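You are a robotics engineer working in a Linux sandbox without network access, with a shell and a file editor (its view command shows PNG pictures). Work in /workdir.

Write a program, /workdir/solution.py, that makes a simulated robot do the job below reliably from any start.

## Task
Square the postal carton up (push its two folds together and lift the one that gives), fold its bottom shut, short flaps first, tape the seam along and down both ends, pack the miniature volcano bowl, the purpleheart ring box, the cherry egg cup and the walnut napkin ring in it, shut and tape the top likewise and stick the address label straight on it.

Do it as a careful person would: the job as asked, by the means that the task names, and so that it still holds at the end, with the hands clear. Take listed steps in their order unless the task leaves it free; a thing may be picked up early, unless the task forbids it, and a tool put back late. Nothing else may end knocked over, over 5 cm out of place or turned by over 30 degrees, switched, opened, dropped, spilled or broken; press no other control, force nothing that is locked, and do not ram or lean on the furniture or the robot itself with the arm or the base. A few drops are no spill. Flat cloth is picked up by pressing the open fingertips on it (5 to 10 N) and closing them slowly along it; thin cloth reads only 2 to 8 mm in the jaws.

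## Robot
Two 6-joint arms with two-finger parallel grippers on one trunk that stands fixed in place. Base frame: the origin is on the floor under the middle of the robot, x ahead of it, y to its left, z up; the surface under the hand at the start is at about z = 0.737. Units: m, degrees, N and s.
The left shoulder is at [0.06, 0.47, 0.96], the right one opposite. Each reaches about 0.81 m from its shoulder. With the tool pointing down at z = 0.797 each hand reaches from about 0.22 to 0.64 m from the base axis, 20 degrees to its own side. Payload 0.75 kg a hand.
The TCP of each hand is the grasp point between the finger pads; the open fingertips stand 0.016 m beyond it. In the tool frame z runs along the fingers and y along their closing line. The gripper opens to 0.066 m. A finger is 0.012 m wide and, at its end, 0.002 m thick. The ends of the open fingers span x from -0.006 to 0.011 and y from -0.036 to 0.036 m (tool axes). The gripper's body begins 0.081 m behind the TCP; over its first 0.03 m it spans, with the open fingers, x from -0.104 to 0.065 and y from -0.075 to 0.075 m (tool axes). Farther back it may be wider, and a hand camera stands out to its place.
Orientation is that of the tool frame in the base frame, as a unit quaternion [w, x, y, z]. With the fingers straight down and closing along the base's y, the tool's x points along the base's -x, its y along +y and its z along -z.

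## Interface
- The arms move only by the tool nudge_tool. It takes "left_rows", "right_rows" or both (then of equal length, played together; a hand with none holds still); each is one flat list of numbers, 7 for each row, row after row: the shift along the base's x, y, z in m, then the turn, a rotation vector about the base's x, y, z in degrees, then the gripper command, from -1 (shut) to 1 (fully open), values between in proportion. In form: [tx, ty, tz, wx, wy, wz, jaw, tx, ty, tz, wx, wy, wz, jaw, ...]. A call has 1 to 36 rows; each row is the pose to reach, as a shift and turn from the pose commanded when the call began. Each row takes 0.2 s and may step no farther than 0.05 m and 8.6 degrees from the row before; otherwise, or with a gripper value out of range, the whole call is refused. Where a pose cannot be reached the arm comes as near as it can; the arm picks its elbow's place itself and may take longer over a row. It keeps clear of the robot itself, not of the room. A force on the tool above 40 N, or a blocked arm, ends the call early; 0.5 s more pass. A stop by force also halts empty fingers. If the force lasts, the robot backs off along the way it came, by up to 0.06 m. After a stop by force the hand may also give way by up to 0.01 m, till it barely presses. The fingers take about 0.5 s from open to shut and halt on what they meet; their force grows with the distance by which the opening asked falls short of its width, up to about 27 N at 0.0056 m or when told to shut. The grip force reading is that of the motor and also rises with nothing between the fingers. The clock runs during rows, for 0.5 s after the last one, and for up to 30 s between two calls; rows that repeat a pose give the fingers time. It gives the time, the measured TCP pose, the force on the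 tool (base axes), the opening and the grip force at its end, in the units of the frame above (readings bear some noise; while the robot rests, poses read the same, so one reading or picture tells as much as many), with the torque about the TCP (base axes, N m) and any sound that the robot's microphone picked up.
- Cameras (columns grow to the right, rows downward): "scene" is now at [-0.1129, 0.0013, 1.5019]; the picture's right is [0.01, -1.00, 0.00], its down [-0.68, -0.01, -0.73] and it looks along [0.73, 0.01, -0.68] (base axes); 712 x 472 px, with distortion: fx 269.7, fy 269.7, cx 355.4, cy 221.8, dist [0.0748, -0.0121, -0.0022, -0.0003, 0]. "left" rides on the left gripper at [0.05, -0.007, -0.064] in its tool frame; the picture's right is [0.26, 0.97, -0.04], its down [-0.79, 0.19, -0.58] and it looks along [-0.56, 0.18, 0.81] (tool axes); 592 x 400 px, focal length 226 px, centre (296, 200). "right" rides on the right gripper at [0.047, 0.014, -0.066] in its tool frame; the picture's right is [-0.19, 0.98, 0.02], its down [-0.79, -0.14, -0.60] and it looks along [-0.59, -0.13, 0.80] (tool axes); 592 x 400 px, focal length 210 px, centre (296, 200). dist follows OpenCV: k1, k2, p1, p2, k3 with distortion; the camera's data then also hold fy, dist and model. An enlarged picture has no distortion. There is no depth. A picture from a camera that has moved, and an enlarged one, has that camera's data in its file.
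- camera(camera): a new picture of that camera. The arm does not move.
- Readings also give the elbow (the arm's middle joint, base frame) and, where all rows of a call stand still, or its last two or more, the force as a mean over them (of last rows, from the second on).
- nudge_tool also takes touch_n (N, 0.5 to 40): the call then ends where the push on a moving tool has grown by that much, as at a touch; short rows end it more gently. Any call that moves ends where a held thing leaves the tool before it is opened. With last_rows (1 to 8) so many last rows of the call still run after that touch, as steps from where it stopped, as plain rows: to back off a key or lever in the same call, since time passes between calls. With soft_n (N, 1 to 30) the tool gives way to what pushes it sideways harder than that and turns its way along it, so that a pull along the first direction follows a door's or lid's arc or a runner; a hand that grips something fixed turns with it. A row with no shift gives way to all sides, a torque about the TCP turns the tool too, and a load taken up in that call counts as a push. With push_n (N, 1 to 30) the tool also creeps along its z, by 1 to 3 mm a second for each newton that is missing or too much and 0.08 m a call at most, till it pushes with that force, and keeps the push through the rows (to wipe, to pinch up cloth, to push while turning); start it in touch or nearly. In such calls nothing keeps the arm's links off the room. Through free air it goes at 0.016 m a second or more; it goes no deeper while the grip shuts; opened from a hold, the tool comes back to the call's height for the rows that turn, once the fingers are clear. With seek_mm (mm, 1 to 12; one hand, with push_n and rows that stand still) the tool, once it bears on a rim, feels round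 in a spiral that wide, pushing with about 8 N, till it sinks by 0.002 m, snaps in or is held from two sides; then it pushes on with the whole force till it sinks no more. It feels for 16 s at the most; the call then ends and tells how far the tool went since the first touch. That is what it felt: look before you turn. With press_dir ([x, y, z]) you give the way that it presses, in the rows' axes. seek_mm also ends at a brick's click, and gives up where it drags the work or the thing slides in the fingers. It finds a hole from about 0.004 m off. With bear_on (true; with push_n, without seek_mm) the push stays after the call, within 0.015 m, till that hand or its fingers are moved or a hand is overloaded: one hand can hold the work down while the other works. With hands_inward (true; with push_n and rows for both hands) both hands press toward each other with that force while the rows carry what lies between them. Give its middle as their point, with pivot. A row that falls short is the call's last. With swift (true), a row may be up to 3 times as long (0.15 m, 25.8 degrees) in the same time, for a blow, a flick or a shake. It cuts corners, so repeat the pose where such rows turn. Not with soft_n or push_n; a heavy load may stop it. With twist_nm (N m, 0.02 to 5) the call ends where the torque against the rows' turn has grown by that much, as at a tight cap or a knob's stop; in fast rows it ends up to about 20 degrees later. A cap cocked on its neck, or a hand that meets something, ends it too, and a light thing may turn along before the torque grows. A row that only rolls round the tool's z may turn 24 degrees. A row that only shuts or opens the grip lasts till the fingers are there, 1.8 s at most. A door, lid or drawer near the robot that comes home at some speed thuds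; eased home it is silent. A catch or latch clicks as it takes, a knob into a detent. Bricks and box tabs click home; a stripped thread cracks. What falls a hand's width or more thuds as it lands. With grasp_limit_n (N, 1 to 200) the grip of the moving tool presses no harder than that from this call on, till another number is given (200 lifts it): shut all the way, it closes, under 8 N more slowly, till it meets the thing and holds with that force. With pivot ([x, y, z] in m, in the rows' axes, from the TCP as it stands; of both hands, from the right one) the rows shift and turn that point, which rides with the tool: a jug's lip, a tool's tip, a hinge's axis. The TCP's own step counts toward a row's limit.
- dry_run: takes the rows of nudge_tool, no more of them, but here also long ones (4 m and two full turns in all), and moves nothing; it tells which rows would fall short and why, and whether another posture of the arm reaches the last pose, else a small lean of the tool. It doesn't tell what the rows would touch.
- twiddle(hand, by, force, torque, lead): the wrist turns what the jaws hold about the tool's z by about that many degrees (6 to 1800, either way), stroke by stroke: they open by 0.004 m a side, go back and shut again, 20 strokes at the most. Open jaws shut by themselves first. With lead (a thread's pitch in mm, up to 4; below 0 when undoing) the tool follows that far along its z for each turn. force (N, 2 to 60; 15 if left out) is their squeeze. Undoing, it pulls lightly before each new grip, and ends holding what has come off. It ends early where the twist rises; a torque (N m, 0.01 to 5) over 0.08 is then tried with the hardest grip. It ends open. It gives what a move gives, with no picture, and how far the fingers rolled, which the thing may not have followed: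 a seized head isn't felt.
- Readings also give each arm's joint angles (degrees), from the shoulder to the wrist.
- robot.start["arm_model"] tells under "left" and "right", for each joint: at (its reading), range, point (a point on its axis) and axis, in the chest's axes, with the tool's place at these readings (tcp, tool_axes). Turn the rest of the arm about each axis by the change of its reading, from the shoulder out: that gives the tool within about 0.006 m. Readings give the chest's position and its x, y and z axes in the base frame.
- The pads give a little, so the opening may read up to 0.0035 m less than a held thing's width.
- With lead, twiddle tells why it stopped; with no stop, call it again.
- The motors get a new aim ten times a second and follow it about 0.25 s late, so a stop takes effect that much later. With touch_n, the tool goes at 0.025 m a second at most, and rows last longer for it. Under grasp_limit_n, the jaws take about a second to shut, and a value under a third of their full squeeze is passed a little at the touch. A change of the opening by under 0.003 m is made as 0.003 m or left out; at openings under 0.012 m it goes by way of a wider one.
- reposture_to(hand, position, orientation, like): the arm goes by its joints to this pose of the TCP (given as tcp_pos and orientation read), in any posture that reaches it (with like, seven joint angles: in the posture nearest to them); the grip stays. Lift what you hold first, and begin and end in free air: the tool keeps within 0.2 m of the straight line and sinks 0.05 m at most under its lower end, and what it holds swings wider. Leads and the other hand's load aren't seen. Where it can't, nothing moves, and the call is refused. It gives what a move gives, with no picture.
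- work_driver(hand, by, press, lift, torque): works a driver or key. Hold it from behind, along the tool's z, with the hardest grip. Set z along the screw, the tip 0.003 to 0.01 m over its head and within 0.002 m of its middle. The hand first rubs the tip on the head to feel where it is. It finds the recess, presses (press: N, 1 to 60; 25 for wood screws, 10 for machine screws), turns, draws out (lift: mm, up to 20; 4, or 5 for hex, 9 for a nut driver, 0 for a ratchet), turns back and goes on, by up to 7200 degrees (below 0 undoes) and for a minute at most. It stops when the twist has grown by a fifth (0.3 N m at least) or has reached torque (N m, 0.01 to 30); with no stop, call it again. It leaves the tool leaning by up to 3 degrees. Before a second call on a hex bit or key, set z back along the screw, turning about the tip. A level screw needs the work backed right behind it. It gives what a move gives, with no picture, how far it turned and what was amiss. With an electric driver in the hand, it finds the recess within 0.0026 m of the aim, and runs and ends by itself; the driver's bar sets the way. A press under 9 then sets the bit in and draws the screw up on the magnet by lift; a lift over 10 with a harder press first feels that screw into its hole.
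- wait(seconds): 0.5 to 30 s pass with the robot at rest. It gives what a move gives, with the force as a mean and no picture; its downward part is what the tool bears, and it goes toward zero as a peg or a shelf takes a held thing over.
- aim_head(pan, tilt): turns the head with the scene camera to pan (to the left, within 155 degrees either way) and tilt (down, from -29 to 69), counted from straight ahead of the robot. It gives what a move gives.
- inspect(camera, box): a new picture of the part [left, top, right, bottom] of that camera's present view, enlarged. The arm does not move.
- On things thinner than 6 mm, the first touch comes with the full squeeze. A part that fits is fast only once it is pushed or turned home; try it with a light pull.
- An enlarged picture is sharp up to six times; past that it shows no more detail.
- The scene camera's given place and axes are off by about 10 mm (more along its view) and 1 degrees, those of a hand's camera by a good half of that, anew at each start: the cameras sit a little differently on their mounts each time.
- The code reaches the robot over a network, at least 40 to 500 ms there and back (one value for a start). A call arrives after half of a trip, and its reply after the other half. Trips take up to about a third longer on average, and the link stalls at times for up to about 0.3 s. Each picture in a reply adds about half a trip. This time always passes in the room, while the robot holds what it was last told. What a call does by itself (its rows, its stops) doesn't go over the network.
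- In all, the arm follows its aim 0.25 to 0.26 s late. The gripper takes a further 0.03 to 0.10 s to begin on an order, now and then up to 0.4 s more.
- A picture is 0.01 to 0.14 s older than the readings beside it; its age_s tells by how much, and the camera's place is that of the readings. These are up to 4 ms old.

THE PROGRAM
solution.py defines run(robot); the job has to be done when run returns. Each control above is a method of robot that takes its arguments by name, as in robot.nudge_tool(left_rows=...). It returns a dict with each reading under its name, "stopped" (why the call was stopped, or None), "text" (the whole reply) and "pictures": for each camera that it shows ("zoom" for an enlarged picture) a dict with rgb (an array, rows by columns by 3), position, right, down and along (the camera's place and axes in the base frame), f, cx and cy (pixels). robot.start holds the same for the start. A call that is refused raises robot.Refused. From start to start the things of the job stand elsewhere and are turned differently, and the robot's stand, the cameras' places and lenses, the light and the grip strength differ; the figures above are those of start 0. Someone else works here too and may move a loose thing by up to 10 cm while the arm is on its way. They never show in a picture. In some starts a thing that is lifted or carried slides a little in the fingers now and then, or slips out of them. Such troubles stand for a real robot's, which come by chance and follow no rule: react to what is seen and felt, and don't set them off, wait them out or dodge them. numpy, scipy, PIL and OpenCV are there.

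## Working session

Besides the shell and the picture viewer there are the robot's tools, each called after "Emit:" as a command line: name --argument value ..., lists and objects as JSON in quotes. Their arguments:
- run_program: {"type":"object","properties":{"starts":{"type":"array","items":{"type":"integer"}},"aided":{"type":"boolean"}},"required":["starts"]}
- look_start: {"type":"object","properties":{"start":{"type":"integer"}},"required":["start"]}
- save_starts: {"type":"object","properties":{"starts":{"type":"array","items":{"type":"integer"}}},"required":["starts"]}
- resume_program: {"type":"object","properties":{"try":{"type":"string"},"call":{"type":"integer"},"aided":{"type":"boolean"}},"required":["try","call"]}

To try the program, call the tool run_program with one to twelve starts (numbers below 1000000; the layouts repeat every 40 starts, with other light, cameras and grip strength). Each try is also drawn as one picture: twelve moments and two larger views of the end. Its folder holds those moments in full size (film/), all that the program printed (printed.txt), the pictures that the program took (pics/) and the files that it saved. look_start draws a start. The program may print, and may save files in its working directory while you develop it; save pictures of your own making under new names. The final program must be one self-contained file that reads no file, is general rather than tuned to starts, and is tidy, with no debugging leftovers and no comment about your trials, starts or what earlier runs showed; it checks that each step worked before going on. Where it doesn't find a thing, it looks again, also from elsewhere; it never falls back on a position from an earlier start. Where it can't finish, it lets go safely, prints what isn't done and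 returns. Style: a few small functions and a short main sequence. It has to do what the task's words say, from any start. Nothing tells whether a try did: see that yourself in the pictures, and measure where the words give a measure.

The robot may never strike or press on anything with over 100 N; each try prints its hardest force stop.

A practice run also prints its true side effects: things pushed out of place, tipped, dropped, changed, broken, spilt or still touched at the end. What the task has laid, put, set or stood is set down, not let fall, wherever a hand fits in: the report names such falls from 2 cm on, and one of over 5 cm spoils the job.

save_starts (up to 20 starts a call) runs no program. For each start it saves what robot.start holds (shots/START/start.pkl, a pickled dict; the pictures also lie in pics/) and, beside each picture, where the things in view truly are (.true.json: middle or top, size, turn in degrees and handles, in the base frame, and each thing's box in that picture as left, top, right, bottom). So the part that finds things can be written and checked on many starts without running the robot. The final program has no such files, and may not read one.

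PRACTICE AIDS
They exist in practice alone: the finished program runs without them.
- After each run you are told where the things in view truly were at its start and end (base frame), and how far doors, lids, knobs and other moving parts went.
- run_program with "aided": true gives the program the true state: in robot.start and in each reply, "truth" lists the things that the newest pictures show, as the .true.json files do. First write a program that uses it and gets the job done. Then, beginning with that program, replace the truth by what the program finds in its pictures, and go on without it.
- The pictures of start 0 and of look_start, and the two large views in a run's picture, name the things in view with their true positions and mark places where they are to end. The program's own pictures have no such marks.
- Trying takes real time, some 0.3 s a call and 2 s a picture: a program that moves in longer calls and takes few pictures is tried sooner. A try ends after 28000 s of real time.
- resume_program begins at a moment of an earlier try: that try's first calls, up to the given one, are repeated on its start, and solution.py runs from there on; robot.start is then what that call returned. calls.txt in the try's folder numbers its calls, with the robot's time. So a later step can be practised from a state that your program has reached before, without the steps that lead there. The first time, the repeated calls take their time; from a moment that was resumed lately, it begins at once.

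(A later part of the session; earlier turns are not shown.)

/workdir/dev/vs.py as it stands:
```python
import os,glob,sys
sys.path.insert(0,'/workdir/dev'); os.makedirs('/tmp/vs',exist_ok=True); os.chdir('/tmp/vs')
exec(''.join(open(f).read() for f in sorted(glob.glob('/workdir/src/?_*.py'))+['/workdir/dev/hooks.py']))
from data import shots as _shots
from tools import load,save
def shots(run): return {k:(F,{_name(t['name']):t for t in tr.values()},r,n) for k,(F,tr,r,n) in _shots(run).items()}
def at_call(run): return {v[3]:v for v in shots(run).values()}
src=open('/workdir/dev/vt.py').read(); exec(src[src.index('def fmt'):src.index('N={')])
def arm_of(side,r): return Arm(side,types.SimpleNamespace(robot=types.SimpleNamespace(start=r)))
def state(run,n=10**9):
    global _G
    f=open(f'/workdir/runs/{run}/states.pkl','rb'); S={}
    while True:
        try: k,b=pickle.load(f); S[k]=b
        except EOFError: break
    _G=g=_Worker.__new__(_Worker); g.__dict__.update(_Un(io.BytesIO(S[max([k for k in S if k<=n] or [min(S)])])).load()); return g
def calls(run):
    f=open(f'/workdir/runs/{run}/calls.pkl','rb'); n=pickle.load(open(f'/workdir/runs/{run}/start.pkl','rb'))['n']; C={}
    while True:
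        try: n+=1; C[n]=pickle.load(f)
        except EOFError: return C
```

```bash
cd /workdir; wc -l src/*; cat src/f_carton.py
```

```text
  241 src/a_core.py
  124 src/b_plan.py
  141 src/c_vision.py
  273 src/d_things.py
  136 src/e_items.py
  304 src/f_carton.py
  242 src/g_tape.py
   88 src/h_label.py
   75 src/i_job.py
 1624 total


BENCH, SEAM, SHEAR = np.array([0.40, -0.125, 0]), -18, 0.014


def bench_place(g):
    """Where the carton stands for folding, taping and packing, as a block."""
    places = [Solid(BENCH + [x, y, g.table], heading(SEAM), (LONG / 2 + BOARD, SHORT / 2 + BOARD), 0.0, g.table + WALL + FLAP)
              for x in (0, -0.01, -0.02) for y in np.arange(-0.04, 0.05, 0.01)]
    fixed = g.solids("carton", *ITEMS)
    return max(places, key=lambda place: 2 * min(0.035, *(gap(place, solid) for solid in fixed)) - norm((place.centre - BENCH)[:2]))


def footprint(flat):
    return Solid(flat.centre, flat.seam, ((LONG + SHORT) / 2, WALL / 2 + FLAP), 0.0, flat.centre[2] + 0.007)


def slide_way(flat, to, count=6):
    """The flat carton on its way to another place; it shifts early and turns late."""
    return [flat._replace(centre=flat.centre + t * (2 - t) * (to.centre - flat.centre), yaw=flat.yaw + t * t * (to.yaw - flat.yaw))
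            for t in np.linspace(0, 1, count)]


def on_top(flat, left, aside, force=0.0, up=0.0):
    """Fingertips on top of the flat carton, toward its two folds."""
    top = flat.centre + (0.007 + up) * Z
    return (tip_at(top + flat.axes @ (aside / 2 - 0.14, aside, 0), tool_axes(left, -Z), -0.4, -force * Z),
            tip_at(top + 0.06 * flat.seam, tool_axes(-Z, heading(-150)), -0.4, -force * Z))


def slide(g, flat, to):
    """Press on the flat carton with both hands and slide it to another place."""
    way, height = slide_way(flat, to._replace(centre=to.centre + 0.012 * unit(to.centre - flat.centre)), 9), SHORT * slope(X, g.carton.angle)[2]
    hold = max(((slope(heading(yaw), -pitch), aside) for aside in (0, 0.04) for pitch in (75, 60, 45) for yaw in (-100, -85, -45, -30, -15)),
               key=lambda hold: ease(g.left, [on_top(t, *hold)[0] for t in way], g.solids("carton")) - 5 * hold[1])
    log('  slide', fmt(hold[0] * 100), hold[1])  # dbg
    g.approach("carton", *on_top(flat, *hold, up=height + 0.075))
    g.move(on_top(flat, *hold, up=height + 0.015), free=True)
    g.move(*(on_top(t, *hold, 5, -0.003) for t in way), step=0.008)
    g.move(on_top(to, *hold), on_top(to, *hold, up=height + 0.075))


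def on_folds(carton, angle, force=0.0, out=0.0, up=(0, 0), tilt=11):
    """The corner of one left finger in the left fold, the flanks of the right fingers on the right fold.

    That finger stands on the table, so its tilt sets its corner to the crease's height. From square on,
    the right hand bears down so that the table alone holds the carton."""
    u, v, left = carton.seam, carton.left, left_fold(carton)
    right = left + LONG * u + SHORT * slope(u, angle)
    t = np.interp(angle, (15, 70), (0, 1))
    tilt += (44 - tilt) * t * t + np.interp(angle, (90, 102), (0, 7))
    R = turn(Z, 55 * max(0, 1 - 1.7 * t)) @ turn(v, -tilt) @ turn(u, -32 * (1 - t * t)) @ tool_axes(-Z, -u)
    return (finger_at(left - (0.008 + out) * u + (0.002 + 0.003 * t + up[0]) * Z, R, v, force * (0.5 - 0.4 * t) * u),
            tip_at(right + (0.008 + 0.012 * t + out) * u + (up[1] - 0.004 - 0.003 * t) * Z, turn(v, -26 * t) @ tool_axes(-Z, u), 0.3,
                   -force * slope(u, np.interp(angle, (0, 80, 92, 110), (0, 32, 72, 85)))))


def strength(point):
    """How hard the right arm can push sideways at a point before it counts as blocked."""
    return min(27, 0.052 * STIFFNESS[0] / norm(point[:2] - (0.06, -0.47)) ** 2)


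def push_folds(g, carton, tilt):
    """Push the folds together and lift the right one, which gives, so far over that the walls spring back to square."""
    def go(*steps):
        g.move(*(on_folds(carton, max(angle, carton.angle), force, out, up, tilt) for angle, force, out in steps), step=0.008, swing=5)

    def go_right(*steps):
        g.right.move(*(on_folds(carton, angle, force, 0, up)[1] for angle, force in steps), step=0.006)
    g.approach("carton", *on_folds(carton, carton.angle, 0, 0.008, (0.08, 0.08), tilt))
    g.hoped = [lying(left_fold(carton), carton.yaw, angle) for angle in (20, 45, 70, 88)]
    g.move(*(on_folds(carton, carton.angle, 0, 0.008, (z, z), tilt) for z in (0.02, 0.008)), free=True)
    up, flat = (0.008 - feel_down(g.left), 0), carton.angle < 6
    if g.left.p[2] > on_folds(carton, carton.angle, tilt=tilt)[0].p[2] + 0.012:
        raise Failed("something is in the way of the left hand")
    if flat:
        feel_down(g.right)
        up = up[0], g.right.p[2] + 0.003 - on_folds(carton, carton.angle)[1].p[2]
    go((0, 0, 0.008), (0, 8, 0))
    span = norm(g.left.tip - g.right.tip)
    for force in (13, 18, 21, 23, 25, 27) if flat else (14,):
        go((8, force, 0))
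        if norm(g.right.sent.p - g.right.told.p) > 0.053 or norm(g.right.force) > 23:
            break
    note(g, f'up {fmt(np.array(up) * 1000)} force {force} span {span:.3f}')  # dbg
    go((12, force - 2, 0), (17, 18, 0), (24, 13, 0), (40, 7, 0))
    note(g, f'span {norm(g.left.tip - g.right.tip):.3f}')  # dbg
    if norm(g.left.tip - g.right.tip) > span + 0.012:
        go((20, 6, 0), (0, 4, 0), (0, 0, 0.005))
        raise Failed("the carton did not open")
    go((55, 5, 0), (70, 4, 0), (80, 4, 0), (92, 10, 0), (102, 11, 0))
    note(g, 'square')  # dbg
    g.left.move(above(shifted(g.left.goal, -0.025 * carton.seam), 0.06), above(shifted(g.left.goal, -0.15 * carton.seam), 0.16))
    go_right((110, 11), (120, 10), (131, 9), (142, 7.5))
    g.call("wait", seconds=10)
    note(g, 'over')  # dbg
    go_right((125, 5), (110, 3), (100, 0))
    g.right.move(above(shifted(g.right.goal, 0.04 * carton.seam)), step=0.015)


def leaning_room(flat, solid):
    """How far a block is from the left wall when that leans out past square."""
    reach = min(0.133, 1.4 * (solid.top - flat.centre[2] + 0.012))
    return gap(solid, footprint(flat._replace(centre=flat.centre - reach * flat.seam)))


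def spare_room(flat, to, bench, item):
    """How far an item is out of the way of sliding the carton to a place, squaring it there and standing it on the bench."""
    return min(gap(item, bench) - 0.03, (item.centre - bench.centre) @ heading(SEAM + 90) - 0.125, leaning_room(to, item),
               *(clearance(on_folds(to, angle, out=0.015)[0], [item]) - 0.008 for angle in (2, 45, 102)),
               *(gap(item, footprint(on)) - 0.005 for on in slide_way(flat, to)[1:]))


def squaring_place(g, flat, bench, bother):
    """The place for squaring that the hands reach well and that asks for the least moving about."""
    fixed, items = g.solids("carton", *ITEMS), [g.things[name].solid for name in ITEMS]

    def mark(to):
        hands = [on_folds(to, 2, out=0.008), on_folds(to, 45), on_folds(to, 90), on_folds(to, 142)]
        room = min(ease(arm, poses, fixed) for arm, poses in zip(g.arms, zip(*hands)))
        if room < 0:
            return room - 9
        gaps = [min(gap(footprint(t), solid) for solid in [PLATFORM, *fixed]) for t in slide_way(flat, to)]
        return (min(room, 0.6) + 50 * min(0, min(gaps) - min(gaps[0], 0.015), *(leaning_room(to, solid) for solid in fixed))
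                + strength(hands[0][1].p) / 20 - 0.15 * sum(spare_room(flat, to, bench, item) < 0 for item in items)
                - bother * (to is not flat) - norm(to.centre - flat.centre) - abs(to.yaw - flat.yaw) / 200)
    return max([flat] + [flat._replace(centre=np.array([x, y, flat.centre[2]]), yaw=yaw) for x in np.arange(0.36, 0.45, 0.02)
                         for y in np.arange(-0.26, -0.05, 0.02) for yaw in (flat.yaw, -90, -75, -60)], key=mark)


def make_room(g, room):
    """Shift the items that lack room, as far toward the robot as may be."""
    for name in sorted(ITEMS, key=lambda name: -g.things[name].place[1]):
        if room(g.things[name].solid) < 0 and room(g.see(name).solid) < 0:
            lack = room(g.things[name].solid)
            shift_item(g, name, lambda item: 40 * min(room(item), 0.014) - item.centre @ (2, 1, 0), lambda item: room(item) > lack + 0.01)


def square_up(g):
    bench = bench_place(g)
    for bother in (0.15, 0.3, 0.5) if g.carton.angle < 55 else ():
        flat = lying(left_fold(g.carton), g.carton.yaw)
        to = squaring_place(g, flat, bench, bother + g.carton.angle / 100)
        log('  place', fmt(flat.centre[:2] * 1000), round(flat.yaw), '->', fmt(to.centre[:2] * 1000), round(to.yaw), 'bench', fmt(bench.centre * 1000))  # dbg
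        make_room(g, partial(spare_room, flat, to, bench))
        if to is flat:
            break
        slide(g, flat, to)
        see_carton(g, *(lying(left_fold(on), on.yaw, g.carton.angle) for on in slide_way(flat, to)[3:]))
    push_folds(g, g.carton, (11, 7, 15)[g.attempt % 3])


def stand(g):
    """Take the open carton by a long bottom flap and stand it on its top flaps; while it hangs, it shears away from the robot."""
    carton, (u, v, w) = g.carton, g.carton.axes.T
    to = Carton(bench_place(g).centre + (FLAP + WALL / 2) * Z, SEAM, 180 - carton.angle, UPRIGHT)
    hinge = carton.centre + (SHORT * slope(u, carton.angle) + BOARD * w) / 2 - (WALL / 2 + BOARD) * v

    def way(bend, yaw):
        grip = tip_at(hinge - 0.038 * v, turn(w, yaw) @ tool_axes(v, u), SHUT)
        bent, edge = moved(grip, turn(u, -bend), hinge, hinge), hinge - FLAP * v
        around = moved(grip, turn(u, -bend), edge, edge + min(bend, 25) * 0.0006 * w)._replace(jaw=OPEN)
        last = moved(grip, to.axes @ turn(Z, 180) @ carton.axes.T, carton.centre, to.centre - SHEAR * to.seam)
        return [shifted(around, -0.06 * around.R[:, 2]), around, bent, last]
    near, around, bent, last = way(*max(product(range(0, 41, 5), (-20, 0, 20, 40)),
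                                        key=lambda c: min(ease(g.right, way(*c)), 0.8) - c[0] / 200 - c[1] / 1000))
    log('  stand ease', round(ease(g.right, [near, around, bent, last]), 2))  # dbg
    g.approach("carton", right=above(near, 0.05))
    g.hoped = [to]
    g.right.move(near, free=True)
    g.right.move(around, step=0.015)
    g.right.move(bent, step=0.015, hold=1)
    note(g, 'pinch')  # dbg
    check_grip(g.right, "flap", 0.0008)
    hanging = moved(last, turn(Z, (carton.yaw - SEAM) % 360 - 180), last.p, [*(bent.p + last.p)[:2] / 2, last.p[2] + 0.07])
    g.right.move(above(bent, 0.04), hanging, above(last, 0.07), above(last, 0.015), step=0.02, free=True)
    note(g, 'hang')  # dbg
    g.right.move(last, last._replace(jaw=0), step=0.008, hold=2)
    g.right.move(above(g.right.goal))


def on_flap(hinge, inward, angle, radius, force):
    """A point on the outside of a flap that is folded in by an angle, and the push that folds it on."""
    along, push = slope(inward, 90 - angle), slope(inward, -angle)
    return hinge + radius * along - BOARD * push, force * push


def on_short_flaps(box, angle, radius, force=0.0, gap=0.066):
    """One finger of each hand on a short flap; the other comes down outside the end wall."""
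    for s in (1, -1):
        point, push = on_flap(box.rim - s * (LONG / 2 * box.seam + 0.012 * box.left), s * box.seam, angle, radius, force)
        yield finger_at(point, tool_axes(slope(-s * box.left, -64), s * box.left), s * box.seam, push, gap)


def fold_short_flaps(g):
    """Fold both short flaps in so far that they spring back to level."""
    def go(*steps, **options):
        g.move(*(on_short_flaps(g.carton, *step) for step in steps), **options)
    g.hoped = [g.carton._replace(flaps=(g.carton.flaps[0], 92, g.carton.flaps[2], 92))]
    g.swing(*on_short_flaps(g.carton, -15, 0.1))
    go((-25, 0.06), free=True)
    go((0, 0.055, 1), (20, 0.052, 4), (45, 0.05, 5), (70, 0.046, 5), (95, 0.042, 5), (125, 0.042, 5),
       (138, 0.044, 5, 0.052), (146, 0.045, 3, 0.036), (156, 0.046, 0, 0.024), step=0.007, hold=3)
    g.call("wait", seconds=7)
    note(g, 'short')  # dbg
    go((125, 0.044, 0), (90, 0.044), (15, 0.075), step=0.015)
    g.move(*([shifted(arm.goal, SIDE[arm.side] * out * g.carton.left + 0.035 * Z) for arm in g.arms] for out in (0.04, 0.16)))


def on_long_flaps(box, angle, radius, force=0.0):
    """Both open fingers of each hand on a long flap."""
    for inward in (-box.left, box.left):
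        point, push = on_flap(box.rim - SHORT / 2 * inward + BOARD * Z - 0.025 * box.seam, inward, angle, radius, force)
        yield tip_at(point, tool_axes(slope(inward, -32), -Z), OPEN, push)


def fold_long_flaps(g):
    """Fold both long flaps in, which also squares the box and turns it to suit the hands.

    Where one is in already, its hand holds the box and the short flaps down by it while the other folds."""
    def go(arms, box, *steps, **options):
        g.move(*({arm: pose for arm, pose in zip(g.arms, on_long_flaps(box, *step)) if arm in arms} for step in steps), **options)
    holding = [arm for arm, fold in zip(g.arms, g.carton.flaps[::2]) if fold > 35][:1]
    folding = [arm for arm in g.arms if arm not in holding]
    shut = g.carton._replace(yaw=SEAM, angle=90, flaps=(53, 90, 53, 90))
    g.hoped = [shut]
    g.swing(*on_long_flaps(g.carton, -45, 0.13))
    go(g.arms, g.carton, (-50, 0.065), free=True)
    if holding:
        go(holding, g.carton, (25, 0.06), (55, 0.058, 2), (75, 0.056, 6), (90, 0.052, 11), step=0.01)
    go(folding, g.carton, (-25, 0.06), (-5, 0.06), step=0.007)
    go(folding, shut, (0, 0.058, 3), (20, 0.058, 6), (45, 0.058, 6), (70, 0.056, 6), (90, 0.052, 7), step=0.007)
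    g.call("wait", seconds=6)
    note(g, 'long')  # dbg
    go(g.arms, shut, (70, 0.056), (20, 0.07), (-45, 0.13), step=0.015)


def on_walls(point, seam, roll, force=0.0, out=0.0, pitch=7):
    """The open fingers of both hands on the long walls; they grip only when nearly square to them."""
    for left in (np.cross(Z, seam), np.cross(seam, Z)):
        yield tip_at(point + (SHORT / 2 + BOARD + out) * left, tool_axes(slope(-left, -pitch), slope(-seam, 18 - roll)), 0.6, -force * left)


def carry_box(g, way, pitch=7, lift=0.018):
    """Squeeze the box between the hands and take it along a way of points, each with its seam and roll."""
    def on(at, force=0.0, out=0.0, up=0.0, steep=0):
        return on_walls(at[0] + up * Z, *at[1:], force, out, max(pitch, steep))
    first, last = partial(on, way[0]), partial(on, way[-1])
    g.approach("carton", *first(0, 0.06, 0.1, 20))
    g.move(first(0, 0.015), free=True)
    g.move(first(0), first(8), step=0.008)
    g.move(*(on(at, 8, 0, lift) for at in way), last(8), last(0), step=0.012, swing=5)
    note(g, 'tipped')  # dbg
    g.move(last(0, 0.015, 0.005, 10), last(0, 0.025, 0.035, 15), last(0, 0.06, 0.1, 20), last(0, 0.06, 0.16, 20))


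def centre_box(g):
    """Take the upright box back to the bench if it has got away from there. Once it has a bottom, it is slid."""
    box, bench = g.carton, bench_place(g).centre
    if box.upright and (norm((box.centre - bench)[:2] / (0.025, 0.04)) > 1 or abs(box.yaw - SEAM) > 14):
        to, pitch = box._replace(centre=np.array([*bench[:2], box.centre[2]]), yaw=SEAM), 25 if box.base else 7
        ways = [[(on.centre + 0.025 * Z - back * on.seam, on.seam, 90) for on in (box, to)] for back in (0, 0.03, 0.06)]
        way = max(ways, key=lambda way: min(0.3, *(ease(arm, [pose]) for at in way for out in (0, 0.03)
                                                   for arm, pose in zip(g.arms, on_walls(*at, 0, out, pitch)))))
        log('  !! centre box', fmt((box.centre - bench)[:2] * 1000), round(box.yaw), round(1000 * (way[0][0] - box.centre) @ box.seam))  # dbg
        carry_box(g, way, pitch, 0 if box.base else 0.018)
        see_carton(g, to, box)


def tip_over(g):
    """Squeeze the box ahead of its middle and tip it onto the face that is toward the robot, higher up where things stand close."""
    box, bench, solids = g.carton, bench_place(g).centre, g.solids("carton")
    half, ahead, back, stance = (0.109, 0.012, 0.025, ON_END) if box.upright else (0.0545, 0.032, 0.02, UPRIGHT)
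    to = bench - back * heading(SEAM)

    def tipping(yaw, up):
        foot = np.array([*box.centre[:2], g.table]) + (ahead + 0.75 * up) * box.seam
        return [(foot + t * (to - foot) + slope(X, 90 * t) @ (0.13 + up, 0, half + ahead + 0.75 * up) * Z,
                 heading(box.yaw + t * (SEAM + yaw - box.yaw)), 90 * t) for t in np.linspace(0, 1, 10)]
    way = max((tipping(yaw, up) for up in (0, 0.006, 0.012) for yaw in (0, 5, 10)),
              key=lambda way: min(0.007, *(round(clearance(next(on_walls(*at)), solids), 3) for at in way)))
    log('  tip', round(1000 * (way[0][0][2] - g.table)), round(bearing(way[-1][1])))  # dbg
    g.hoped = [Carton(to if box.upright else bench, bearing(way[-1][1]), 90, stance, base=True)]
    carry_box(g, way)


def in_long_flaps(box, angle, radius, force=0.0):
    """One finger of each hand on the inside of a long flap."""
    for inward, pitch in ((-box.left, 55), (box.left, 75)):
        point, push = on_flap(box.rim - SHORT / 2 * inward + BOARD * Z, inward, angle, radius, 1)
        yield finger_at(point + BOARD * push, tool_axes(slope(box.seam, -pitch), -box.seam), inward, -force * push)


def spread_flaps(g):
    """Bend the long flaps outward to make room for the hand."""
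    def go(*steps, **options):
        g.move(*(in_long_flaps(g.carton, *step) for step in steps), **options)
    g.hoped = [g.carton._replace(flaps=(-20, 0, -20, 0))]
    g.swing(*in_long_flaps(g.carton, 0, 0.12))
    go((10, 0.09), (20, 0.055), free=True)
    go((0, 0.052, 1), (-20, 0.052, 5), (-48, 0.052, 5), step=0.007)
    g.call("wait", seconds=5)
    note(g, 'spread')  # dbg
    go((-30, 0.055), (0, 0.08), (0, 0.12))
```

```bash
cd /workdir; cat src/a_core.py; cat src/i_job.py
```

```text
"""Square a postal carton up, shut and tape its bottom, pack it, shut and tape its top, and label it."""
import re
from collections import namedtuple
from contextlib import suppress
from functools import partial
from itertools import islice, product, takewhile

import cv2
import numpy as np
from numpy.linalg import norm
from scipy.optimize import least_squares
from scipy.spatial import ConvexHull
from scipy.spatial.transform import Rotation as Rot

X, Y, Z = np.eye(3)
SIDE = {"left": 1.0, "right": -1.0}


class Failed(Exception):
    """A step of the job could not be done."""


def unit(v):
    v = np.asarray(v, float)
    return v / norm(v)


def turn(axis, degrees):
    return Rot.from_rotvec(unit(axis) * np.radians(degrees)).as_matrix()


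def rotvec(R):
    return np.degrees(Rot.from_matrix(R).as_rotvec())


def tool_axes(along, camera_side):
    """Tool orientation with the fingers along one vector and the camera toward the other."""
    z = unit(along)
    x = unit(camera_side - z * (z @ camera_side))
    return np.column_stack([x, np.cross(z, x), z])


DOWN = tool_axes(-Z, -X)
UPPER, FORE, HAND, KINK = 0.306, 0.300, 0.200, 11.3


def joints(side, p, R):
    """Joint angles that put the TCP at this pose, or None if it is out of reach."""
    w = p - HAND * R[:, 2] - np.array([0.06, 0.47 * SIDE[side], 0.96])
    r, d = np.hypot(w[0], w[1]), norm(w)
    if d > UPPER + FORE - 1e-3:
        return None
    yaw = np.degrees(np.arctan2(w[1], w[0]))
    bend = np.degrees(np.arccos((d * d - UPPER ** 2 - FORE ** 2) / (2 * UPPER * FORE)))
    lean = np.degrees(np.arctan2(r, w[2]) - np.arccos((d * d + UPPER ** 2 - FORE ** 2) / (2 * UPPER * d)))
    F = turn(Z, yaw) @ turn(Y, lean + bend - 90)
    M = F.T @ R @ np.array([[0, 0, -1], [0, 1, 0], [1, 0, 0.]])
    a, b, c = Rot.from_matrix(M).as_euler("XYX", degrees=True)
    s = -SIDE[side]
    return np.array([s * yaw, lean - KINK, 0, bend + KINK, s * a, b, s * c])


def tool_pose(side, q):
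    """Pose of the TCP at these joint angles."""
    s = -SIDE[side]
    upper = turn(Z, s * q[0]) @ turn(Y, q[1] + KINK)
    fore = upper @ turn(Y, q[3] - KINK - 90)
    R = fore @ Rot.from_euler("XYX", [s * q[4], q[5], s * q[6]], degrees=True).as_matrix() @ np.array([[0, 0, 1], [0, 1, 0], [-1, 0, 0.]])
    return np.array([0.06, 0.47 * SIDE[side], 0.96]) + UPPER * upper[:, 2] + FORE * fore[:, 0] + HAND * R[:, 2], R


LOW = np.array([-175, -104, -999, 2, -175, -105, -175.])
HIGH = np.array([175, 70, 999, 178, 175, 126, 175.])
STIFFNESS = np.array([72, 210, 1, 210, 65, 100, 7.])
SAG = np.array([0, 2.2, 0, 2.0, 4.0, 2.0, 0])
FRICTION = np.array([0.25, 0.03, 0, 0.38, 0.2, 0.1, 0.35])
LOAD_FRICTION = np.array([0, 1.15, 0, 0.3, 0.5, 0.3, 0])
OPEN, SHUT, NO_PUSH = 1.0, -1.0, np.zeros(3)
Pose = namedtuple("Pose", "p R jaw push", defaults=(None, None, None, NO_PUSH))
Tool = namedtuple("Tool", "tip centre weight")
FINGERS = Tool(0.016 * Z, 0 * Z, 0.0)


def tip_at(point, R, jaw=None, push=NO_PUSH):
    """The pose that puts the fingertips at a point, pushing with a force."""
    return Pose(point - 0.016 * R[:, 2], R, jaw, push)


def margin(q):
    """Degrees left to the nearest joint limit."""
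    return -99.0 if q is None else float(min((q - LOW).min(), (HIGH - q).min()))


def blend(R0, R1, t):
    return Rot.from_rotvec(np.radians(rotvec(R1 @ R0.T)) * t).as_matrix() @ R0


def strides(a, b, step, swing):
    """How many rows it takes from one pose to another."""
    return max(1, int(np.ceil(max(norm(b.p - a.p) / step, norm(rotvec(b.R @ a.R.T)) / swing, norm(b.push - a.push) / 3))))


def between(a, b, count):
    return [Pose(a.p + (b.p - a.p) * t, blend(a.R, b.R, t), b.jaw, a.push + (b.push - a.push) * t)
            for t in np.arange(1, count + 1) / count]


class Arm:
    """One arm: where its hand is, the pose wanted of it, and the pose commanded to get there."""
    tool, error = FINGERS, np.zeros(10)

    def __init__(self, side, rig):
        self.side, self.rig, self.trim = side, rig, np.zeros((2, 7))
        self.read(rig.robot.start)
        self.rest(OPEN)

    def move(self, *poses, **options):
        self.rig.move(*({self: pose} for pose in poses), **options)

    def swing(self, pose):
        self.rig.swing(**{self.side: pose})

    def pose(self, q):
        """The true pose at these joint readings. The arm's error is an offset for each joint and a shift of its shoulder."""
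        p, R = tool_pose(self.side, q + self.error[:7])
        return Pose(p + self.error[7:], R)

    def angles(self, pose):
        q = joints(self.side, pose.p - self.error[7:], pose.R)
        return None if q is None else q - self.error[:7]

    def read(self, reply):
        s = self.side
        if s + "_tcp_pos" in reply:
            p, self.q, self.force = (np.array(reply[s + key], float) for key in ("_tcp_pos", "_joint angles", "_contact_force"))
            self.told, self.gap = Pose(p, Rot.from_quat(np.roll(reply[s + "_orientation"], -1)).as_matrix()), reply[s + "_finger_gap"]
            true, (p, R) = self.pose(self.q), tool_pose(s, self.q)
            self.p, self.R = self.told.p + true.p - p, true.R @ R.T @ self.told.R
            self.tip = self.p + 0.016 * self.R[:, 2]

    def command(self, pose):
        """The pose to command next so that the soft, sticky joints come to rest at the wanted one."""
        q = self.angles(pose)
        if q is None:
            return pose
        nudged = [self.pose(q + 0.01 * e) for e in np.eye(7)]
        tip, mass, load = (np.degrees([n.p - pose.p + (n.R - pose.R) @ point for n in nudged]) / 0.01
                           for point in (self.tool.tip, -0.11 * Z, self.tool.centre))
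        strain = np.degrees((tip @ pose.push + load[:, 2] * self.tool.weight) / STIFFNESS)
        self.way, self.last = np.clip(self.way + (q + 0.2 * strain - self.last) / 0.15, -1, 1), q + 0.2 * strain
        q = q + strain + SAG * mass[:, 2] + (FRICTION + LOAD_FRICTION * np.abs(mass[:, 2])) * self.way
        return Pose(*tool_pose(self.side, np.clip(q + (self.trim * self.shares()).sum(0), LOW + 0.3, HIGH - 0.3)), pose.jaw)

    def shares(self):
        return np.array([1 + self.way, 1 - self.way]) / 2

    def rest(self, jaw):
        """Aim at the pose that the arm is in."""
        self.goal, self.way, self.last = Pose(self.p, self.R, jaw), np.zeros(7), self.angles(self)
        self.last = self.q if self.last is None else self.last
        self.sent = self.command(self.goal)

    def learn(self):
        """After a move in free air, what is missing corrects later moves, mostly those the same way."""
        wanted, got = self.angles(self.goal), self.angles(self)
        if wanted is not None and got is not None and abs(got[5]) > 12:
            self.trim = np.clip(self.trim + np.clip(wanted - got, -1, 1) * (0.25 + 0.5 * self.shares()), -2.5, 2.5)


class Rig:
    """The robot with its two arms."""

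    def __init__(self, robot):
        self.robot = robot
        self.left, self.right = self.arms = Arm("left", self), Arm("right", self)

    def call(self, name, **arguments):
        reply = getattr(self.robot, name)(**arguments)
        self.left.read(reply)
        self.right.read(reply)
        return reply

    def move(self, *stops, step=0.03, swing=7.0, hold=0, free=False, **options):
        """Straight lines through stops, each a pose for both hands or a dict with that of one."""
        rows = {}
        for stop in stops:
            stop = stop if isinstance(stop, dict) else dict(zip(self.arms, stop))
            count = max(strides(rows.setdefault(arm, [arm.goal])[-1], pose, step, swing) for arm, pose in stop.items())
            for arm, pose in stop.items():
                rows[arm] += between(rows[arm][-1], pose, count)
        self.play({arm: r[1:] + r[-1:] * hold for arm, r in rows.items()}, free, options)

    def swing(self, left=None, right=None):
        """Through free air joint by joint, over whatever is in the way."""
        ways = {arm: free_way(arm, pose, self.solids()) for arm, pose in zip(self.arms, (left, right))
                if pose and (strides(pose, arm.goal, 0.001, 1) > 1 or pose.jaw not in (None, arm.goal.jaw))}
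        if ways:
            count = max(map(len, ways.values()))
            self.play({arm: way + way[-1:] * (count - len(way)) for arm, way in ways.items()}, True, {})

    def play(self, poses, free, options):
        rows = {arm: [(arm.goal, arm.sent)] for arm in poses}
        commands = {arm: [arm.command(pose) for pose in poses[arm]] for arm in poses}
        for i in range(len(next(iter(poses.values())))):
            count = max(strides(rows[arm][-1][1], commands[arm][i], 0.049, 8.4) for arm in poses)
            for arm in poses:
                rows[arm] += [(poses[arm][i], c) for c in between(rows[arm][-1][1], commands[arm][i], count)]
        rows = {arm: r[1:] for arm, r in rows.items()}
        while all(rows.values()):
            count = min(len(list(takewhile(lambda row: norm(rotvec(row[1].R @ arm.sent.R.T)) < 140, r[:36])))
                        for arm, r in rows.items())
            reply = self.call("nudge_tool", **options, **{
                arm.side + "_rows": [float(v) for _, c in r[:count] for v in (*(c.p - arm.sent.p), *rotvec(c.R @ arm.sent.R.T), c.jaw)]
                for arm, r in rows.items()})
            slip = re.search(r"stopped in row (\d+).*left the tool", reply["text"])
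            count = min(count, int(slip[1])) if slip else count
            for arm, r in rows.items():
                arm.goal, arm.sent = r[count - 1]
                rows[arm] = r[count:]
            if reply["stopped"] or "out of reach" in reply["text"]:
                for arm in rows:
                    self.stay(arm)
                if not slip or any(arm.goal.jaw == SHUT and arm.gap < 0.001 for arm in rows):
                    raise Failed("a thing slipped from the hand" if slip else "a move was cut short")
                return self.play({arm: [pose for pose, _ in r] for arm, r in rows.items()}, False, options)
        for arm in rows if free else ():
            if norm(arm.p - poses[arm][-1].p) > 0.022:
                log('  !! resync', arm.side, fmt(1000 * (arm.p - arm.goal.p)))  # dbg
                self.stay(arm)
                arm.move(poses[arm][-1])
            arm.learn()

    def stay(self, arm):
        """After a move that was cut short, aim at the pose that the arm has got to."""
        arm.rest(arm.goal.jaw)
        c = arm.sent
        try:
            self.call("reposture_to", hand=arm.side, position=c.p.tolist(), like=arm.q.tolist(),
                      orientation=np.roll(Rot.from_matrix(c.R).as_quat(), 1).tolist())
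        except self.robot.Refused:
            arm.sent = arm.told._replace(jaw=c.jaw)


def lift_clear(arm, height):
    """Take a hand up, and back too if it lies flat; by the shoulder alone where that is out of reach."""
    pose = above(shifted(arm.goal, -0.04 * arm.R[:, 2] * (arm.R[2, 2] > -0.7)), height)
    arm.move(pose if ease(arm, [pose]) > 0 else arm.pose(arm.q - 15 * np.eye(7)[1])._replace(jaw=pose.jaw), step=0.015)


def let_go(g):
    """Put down what the hands hold and take them clear."""
    trouble = Failed, g.robot.Refused
    if g.right.tool.weight and g.right.gap > 0.012:
        with suppress(*trouble):
            lift_clear(g.right, np.clip(1.1 - g.right.p[2], 0.09, 0.14))
        with suppress(*trouble):
            put_gun(g)
    for arm in g.arms:
        arm.tool = FINGERS
        with suppress(*trouble):
            g.call("wait", seconds=1)
            if arm.goal.jaw == SHUT and arm.gap > 0.001:
                feel_down(arm, 0.25)
            arm.move(Pose(arm.p, arm.R, min(OPEN, (arm.gap + 0.012) / 0.033 - 1)), hold=2, grasp_limit_n=200)
            lift_clear(arm, np.clip(1 - arm.p[2], 0.04, 0.2))


def until(g, step, done):
    """Take a step, and again as long as a look shows that it is not done."""
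    reason = "it did not work"
    for g.attempt in range(6):
        g.hoped = []
        begin(g, step)  # dbg
        try:
            centre_box(g)
            step(g)
        except (Failed, g.robot.Refused) as trouble:
            reason = trouble
            note(g, f'FAILED {trouble} @{traceback.extract_tb(trouble.__traceback__)[1].lineno}')  # dbg
            let_go(g)
        see_carton(g, *g.hoped, g.carton)
        with suppress(Failed):
            if done(g):
                return
    raise Failed(reason)


def shutting(end):
    return [(f"folding the short {end} flaps", fold_short_flaps, lambda g: min(g.carton.flaps[1::2]) > 82 - 5 * g.attempt),
            (f"folding the long {end} flaps", fold_long_flaps, lambda g: min(g.carton.flaps[::2]) > 35),
            (f"taping the {end}", tape, taped)]


JOB = [("squaring the carton up", square_up, lambda g: g.carton.angle > 75),
       ("standing it on end", stand, lambda g: g.carton.upright),
       *shutting("bottom"),
       ("turning it over", tip_over, lambda g: g.carton.upright and g.carton.base),
       ("spreading the top flaps", spread_flaps, lambda g: max(g.carton.flaps[::2]) < 15 * g.attempt - 6),
       *((f"packing thing {k}", pack_one, lambda g, k=k: len(unpacked(g)) <= 4 - k) for k in (1, 2, 3, 4)),
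       *shutting("top"),
       ("laying the label on", lay_label, lambda g: see_label(g)[0] > 0.3),
       ("pressing it on straight", press_label, labelled),
       ("putting the tape gun back", tidy_up, lambda g: not g.gun_out)]


def run(robot):
    g, to_do = Worker(robot), list(JOB)
    try:
        survey(g)
        while to_do:
            until(g, *to_do[0][1:])
            del to_do[0]
        print("The carton is packed, taped and labelled.")
    except (Failed, robot.Refused) as trouble:
        let_go(g)
        print(f"Stopped, as {trouble}. Not done: " + "; ".join(name for name, _, _ in to_do))
```

```bash
cd /workdir; cat dev/t17.py; cat dev/t19.py; ls runs/094_start11/pics | head -40
```

```text
from vs import *
import re
for d in sorted(glob.glob('/workdir/runs/08[89]_start*')+glob.glob('/workdir/runs/091_start*')):
    run=d.split('/')[-1]; L=open(d+'/log.txt').read(); m=re.search(r'(\d+) square: (.*)',L)
    if not m: continue
    n=int(m[1]); C=calls(run); R=[C[k][2] for k in range(n-1,n+4) if C[k][0]!='inspect']
    p0=np.array(R[0]['right_tcp_pos']); o=re.search(r'over: (\S+) (\S+)',L); s=m[2].split()
    print(run[:3],run[9:],re.search(r'tilt.* a \d+',m[2])[0], 'slid',int(o[2])-int(s[1]) if o else '?','L',fmt(R[0]['left_contact_force']),*[f"| {r['clock']-R[0]['clock']:.0f}s {fmt((r['right_tcp_pos']-p0)*1000)} F {fmt(r['right_contact_force'])}" for r in R[:3]])
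from vs import *
C=calls('092_start11')
for n in range(200,206): print(n,C[n][0],{k:len(v)//7 for k,v in C[n][1].items() if 'rows' in k})
open('/workdir/solution.py','w').write('''
import numpy as np
from scipy.spatial.transform import Rotation as Rot
LEFT=np.array(%r).reshape(-1,7); RIGHT=np.array(%r).reshape(-1,7)
def show(robot,tag):
    r=robot.inspect(camera="scene",box=[250,130,430,280]); tr=r["truth"]; tr=tr["things"] if isinstance(tr,dict) else tr
    print(tag,np.round(np.array(r["right_tcp_pos"])*1000),r["right_contact_force"],[(t["name"][14:],t["centre"],t.get("tilt"),t.get("now")) for t in tr if t["name"].endswith(("carton","wall"))])
def run(robot):
    show(robot,"start")
    for side,rows,k in (("left",LEFT,4),("right",RIGHT,3)):
        base=np.zeros(7)
        for i in range(0,len(rows),k):
            part=rows[i:i+k].copy(); part[:,:3]-=base[:3]; part[:,3:6]=(Rot.from_rotvec(part[:,3:6],degrees=True)*Rot.from_rotvec(base[3:6],degrees=True).inv()).as_rotvec(degrees=True)
            robot.nudge_tool(**{side+"_rows":part.ravel().tolist()}); base=rows[i:i+k][-1]; show(robot,side)
'''%(np.round(C[203][1]['left_rows'],5).tolist(),np.round(C[204][1]['right_rows'],5).tolist()))
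238_zoom.json
238_zoom.png
240_zoom.json
240_zoom.png
242_zoom.json
242_zoom.png
244_zoom.json
244_zoom.png
246_zoom.json
246_zoom.png
248_zoom.json
248_zoom.png
250_zoom.json
250_zoom.png
252_zoom.json
252_zoom.png
254_zoom.json
254_zoom.png
256_zoom.json
256_zoom.png
258_zoom.json
258_zoom.png
260_zoom.json
260_zoom.png
```

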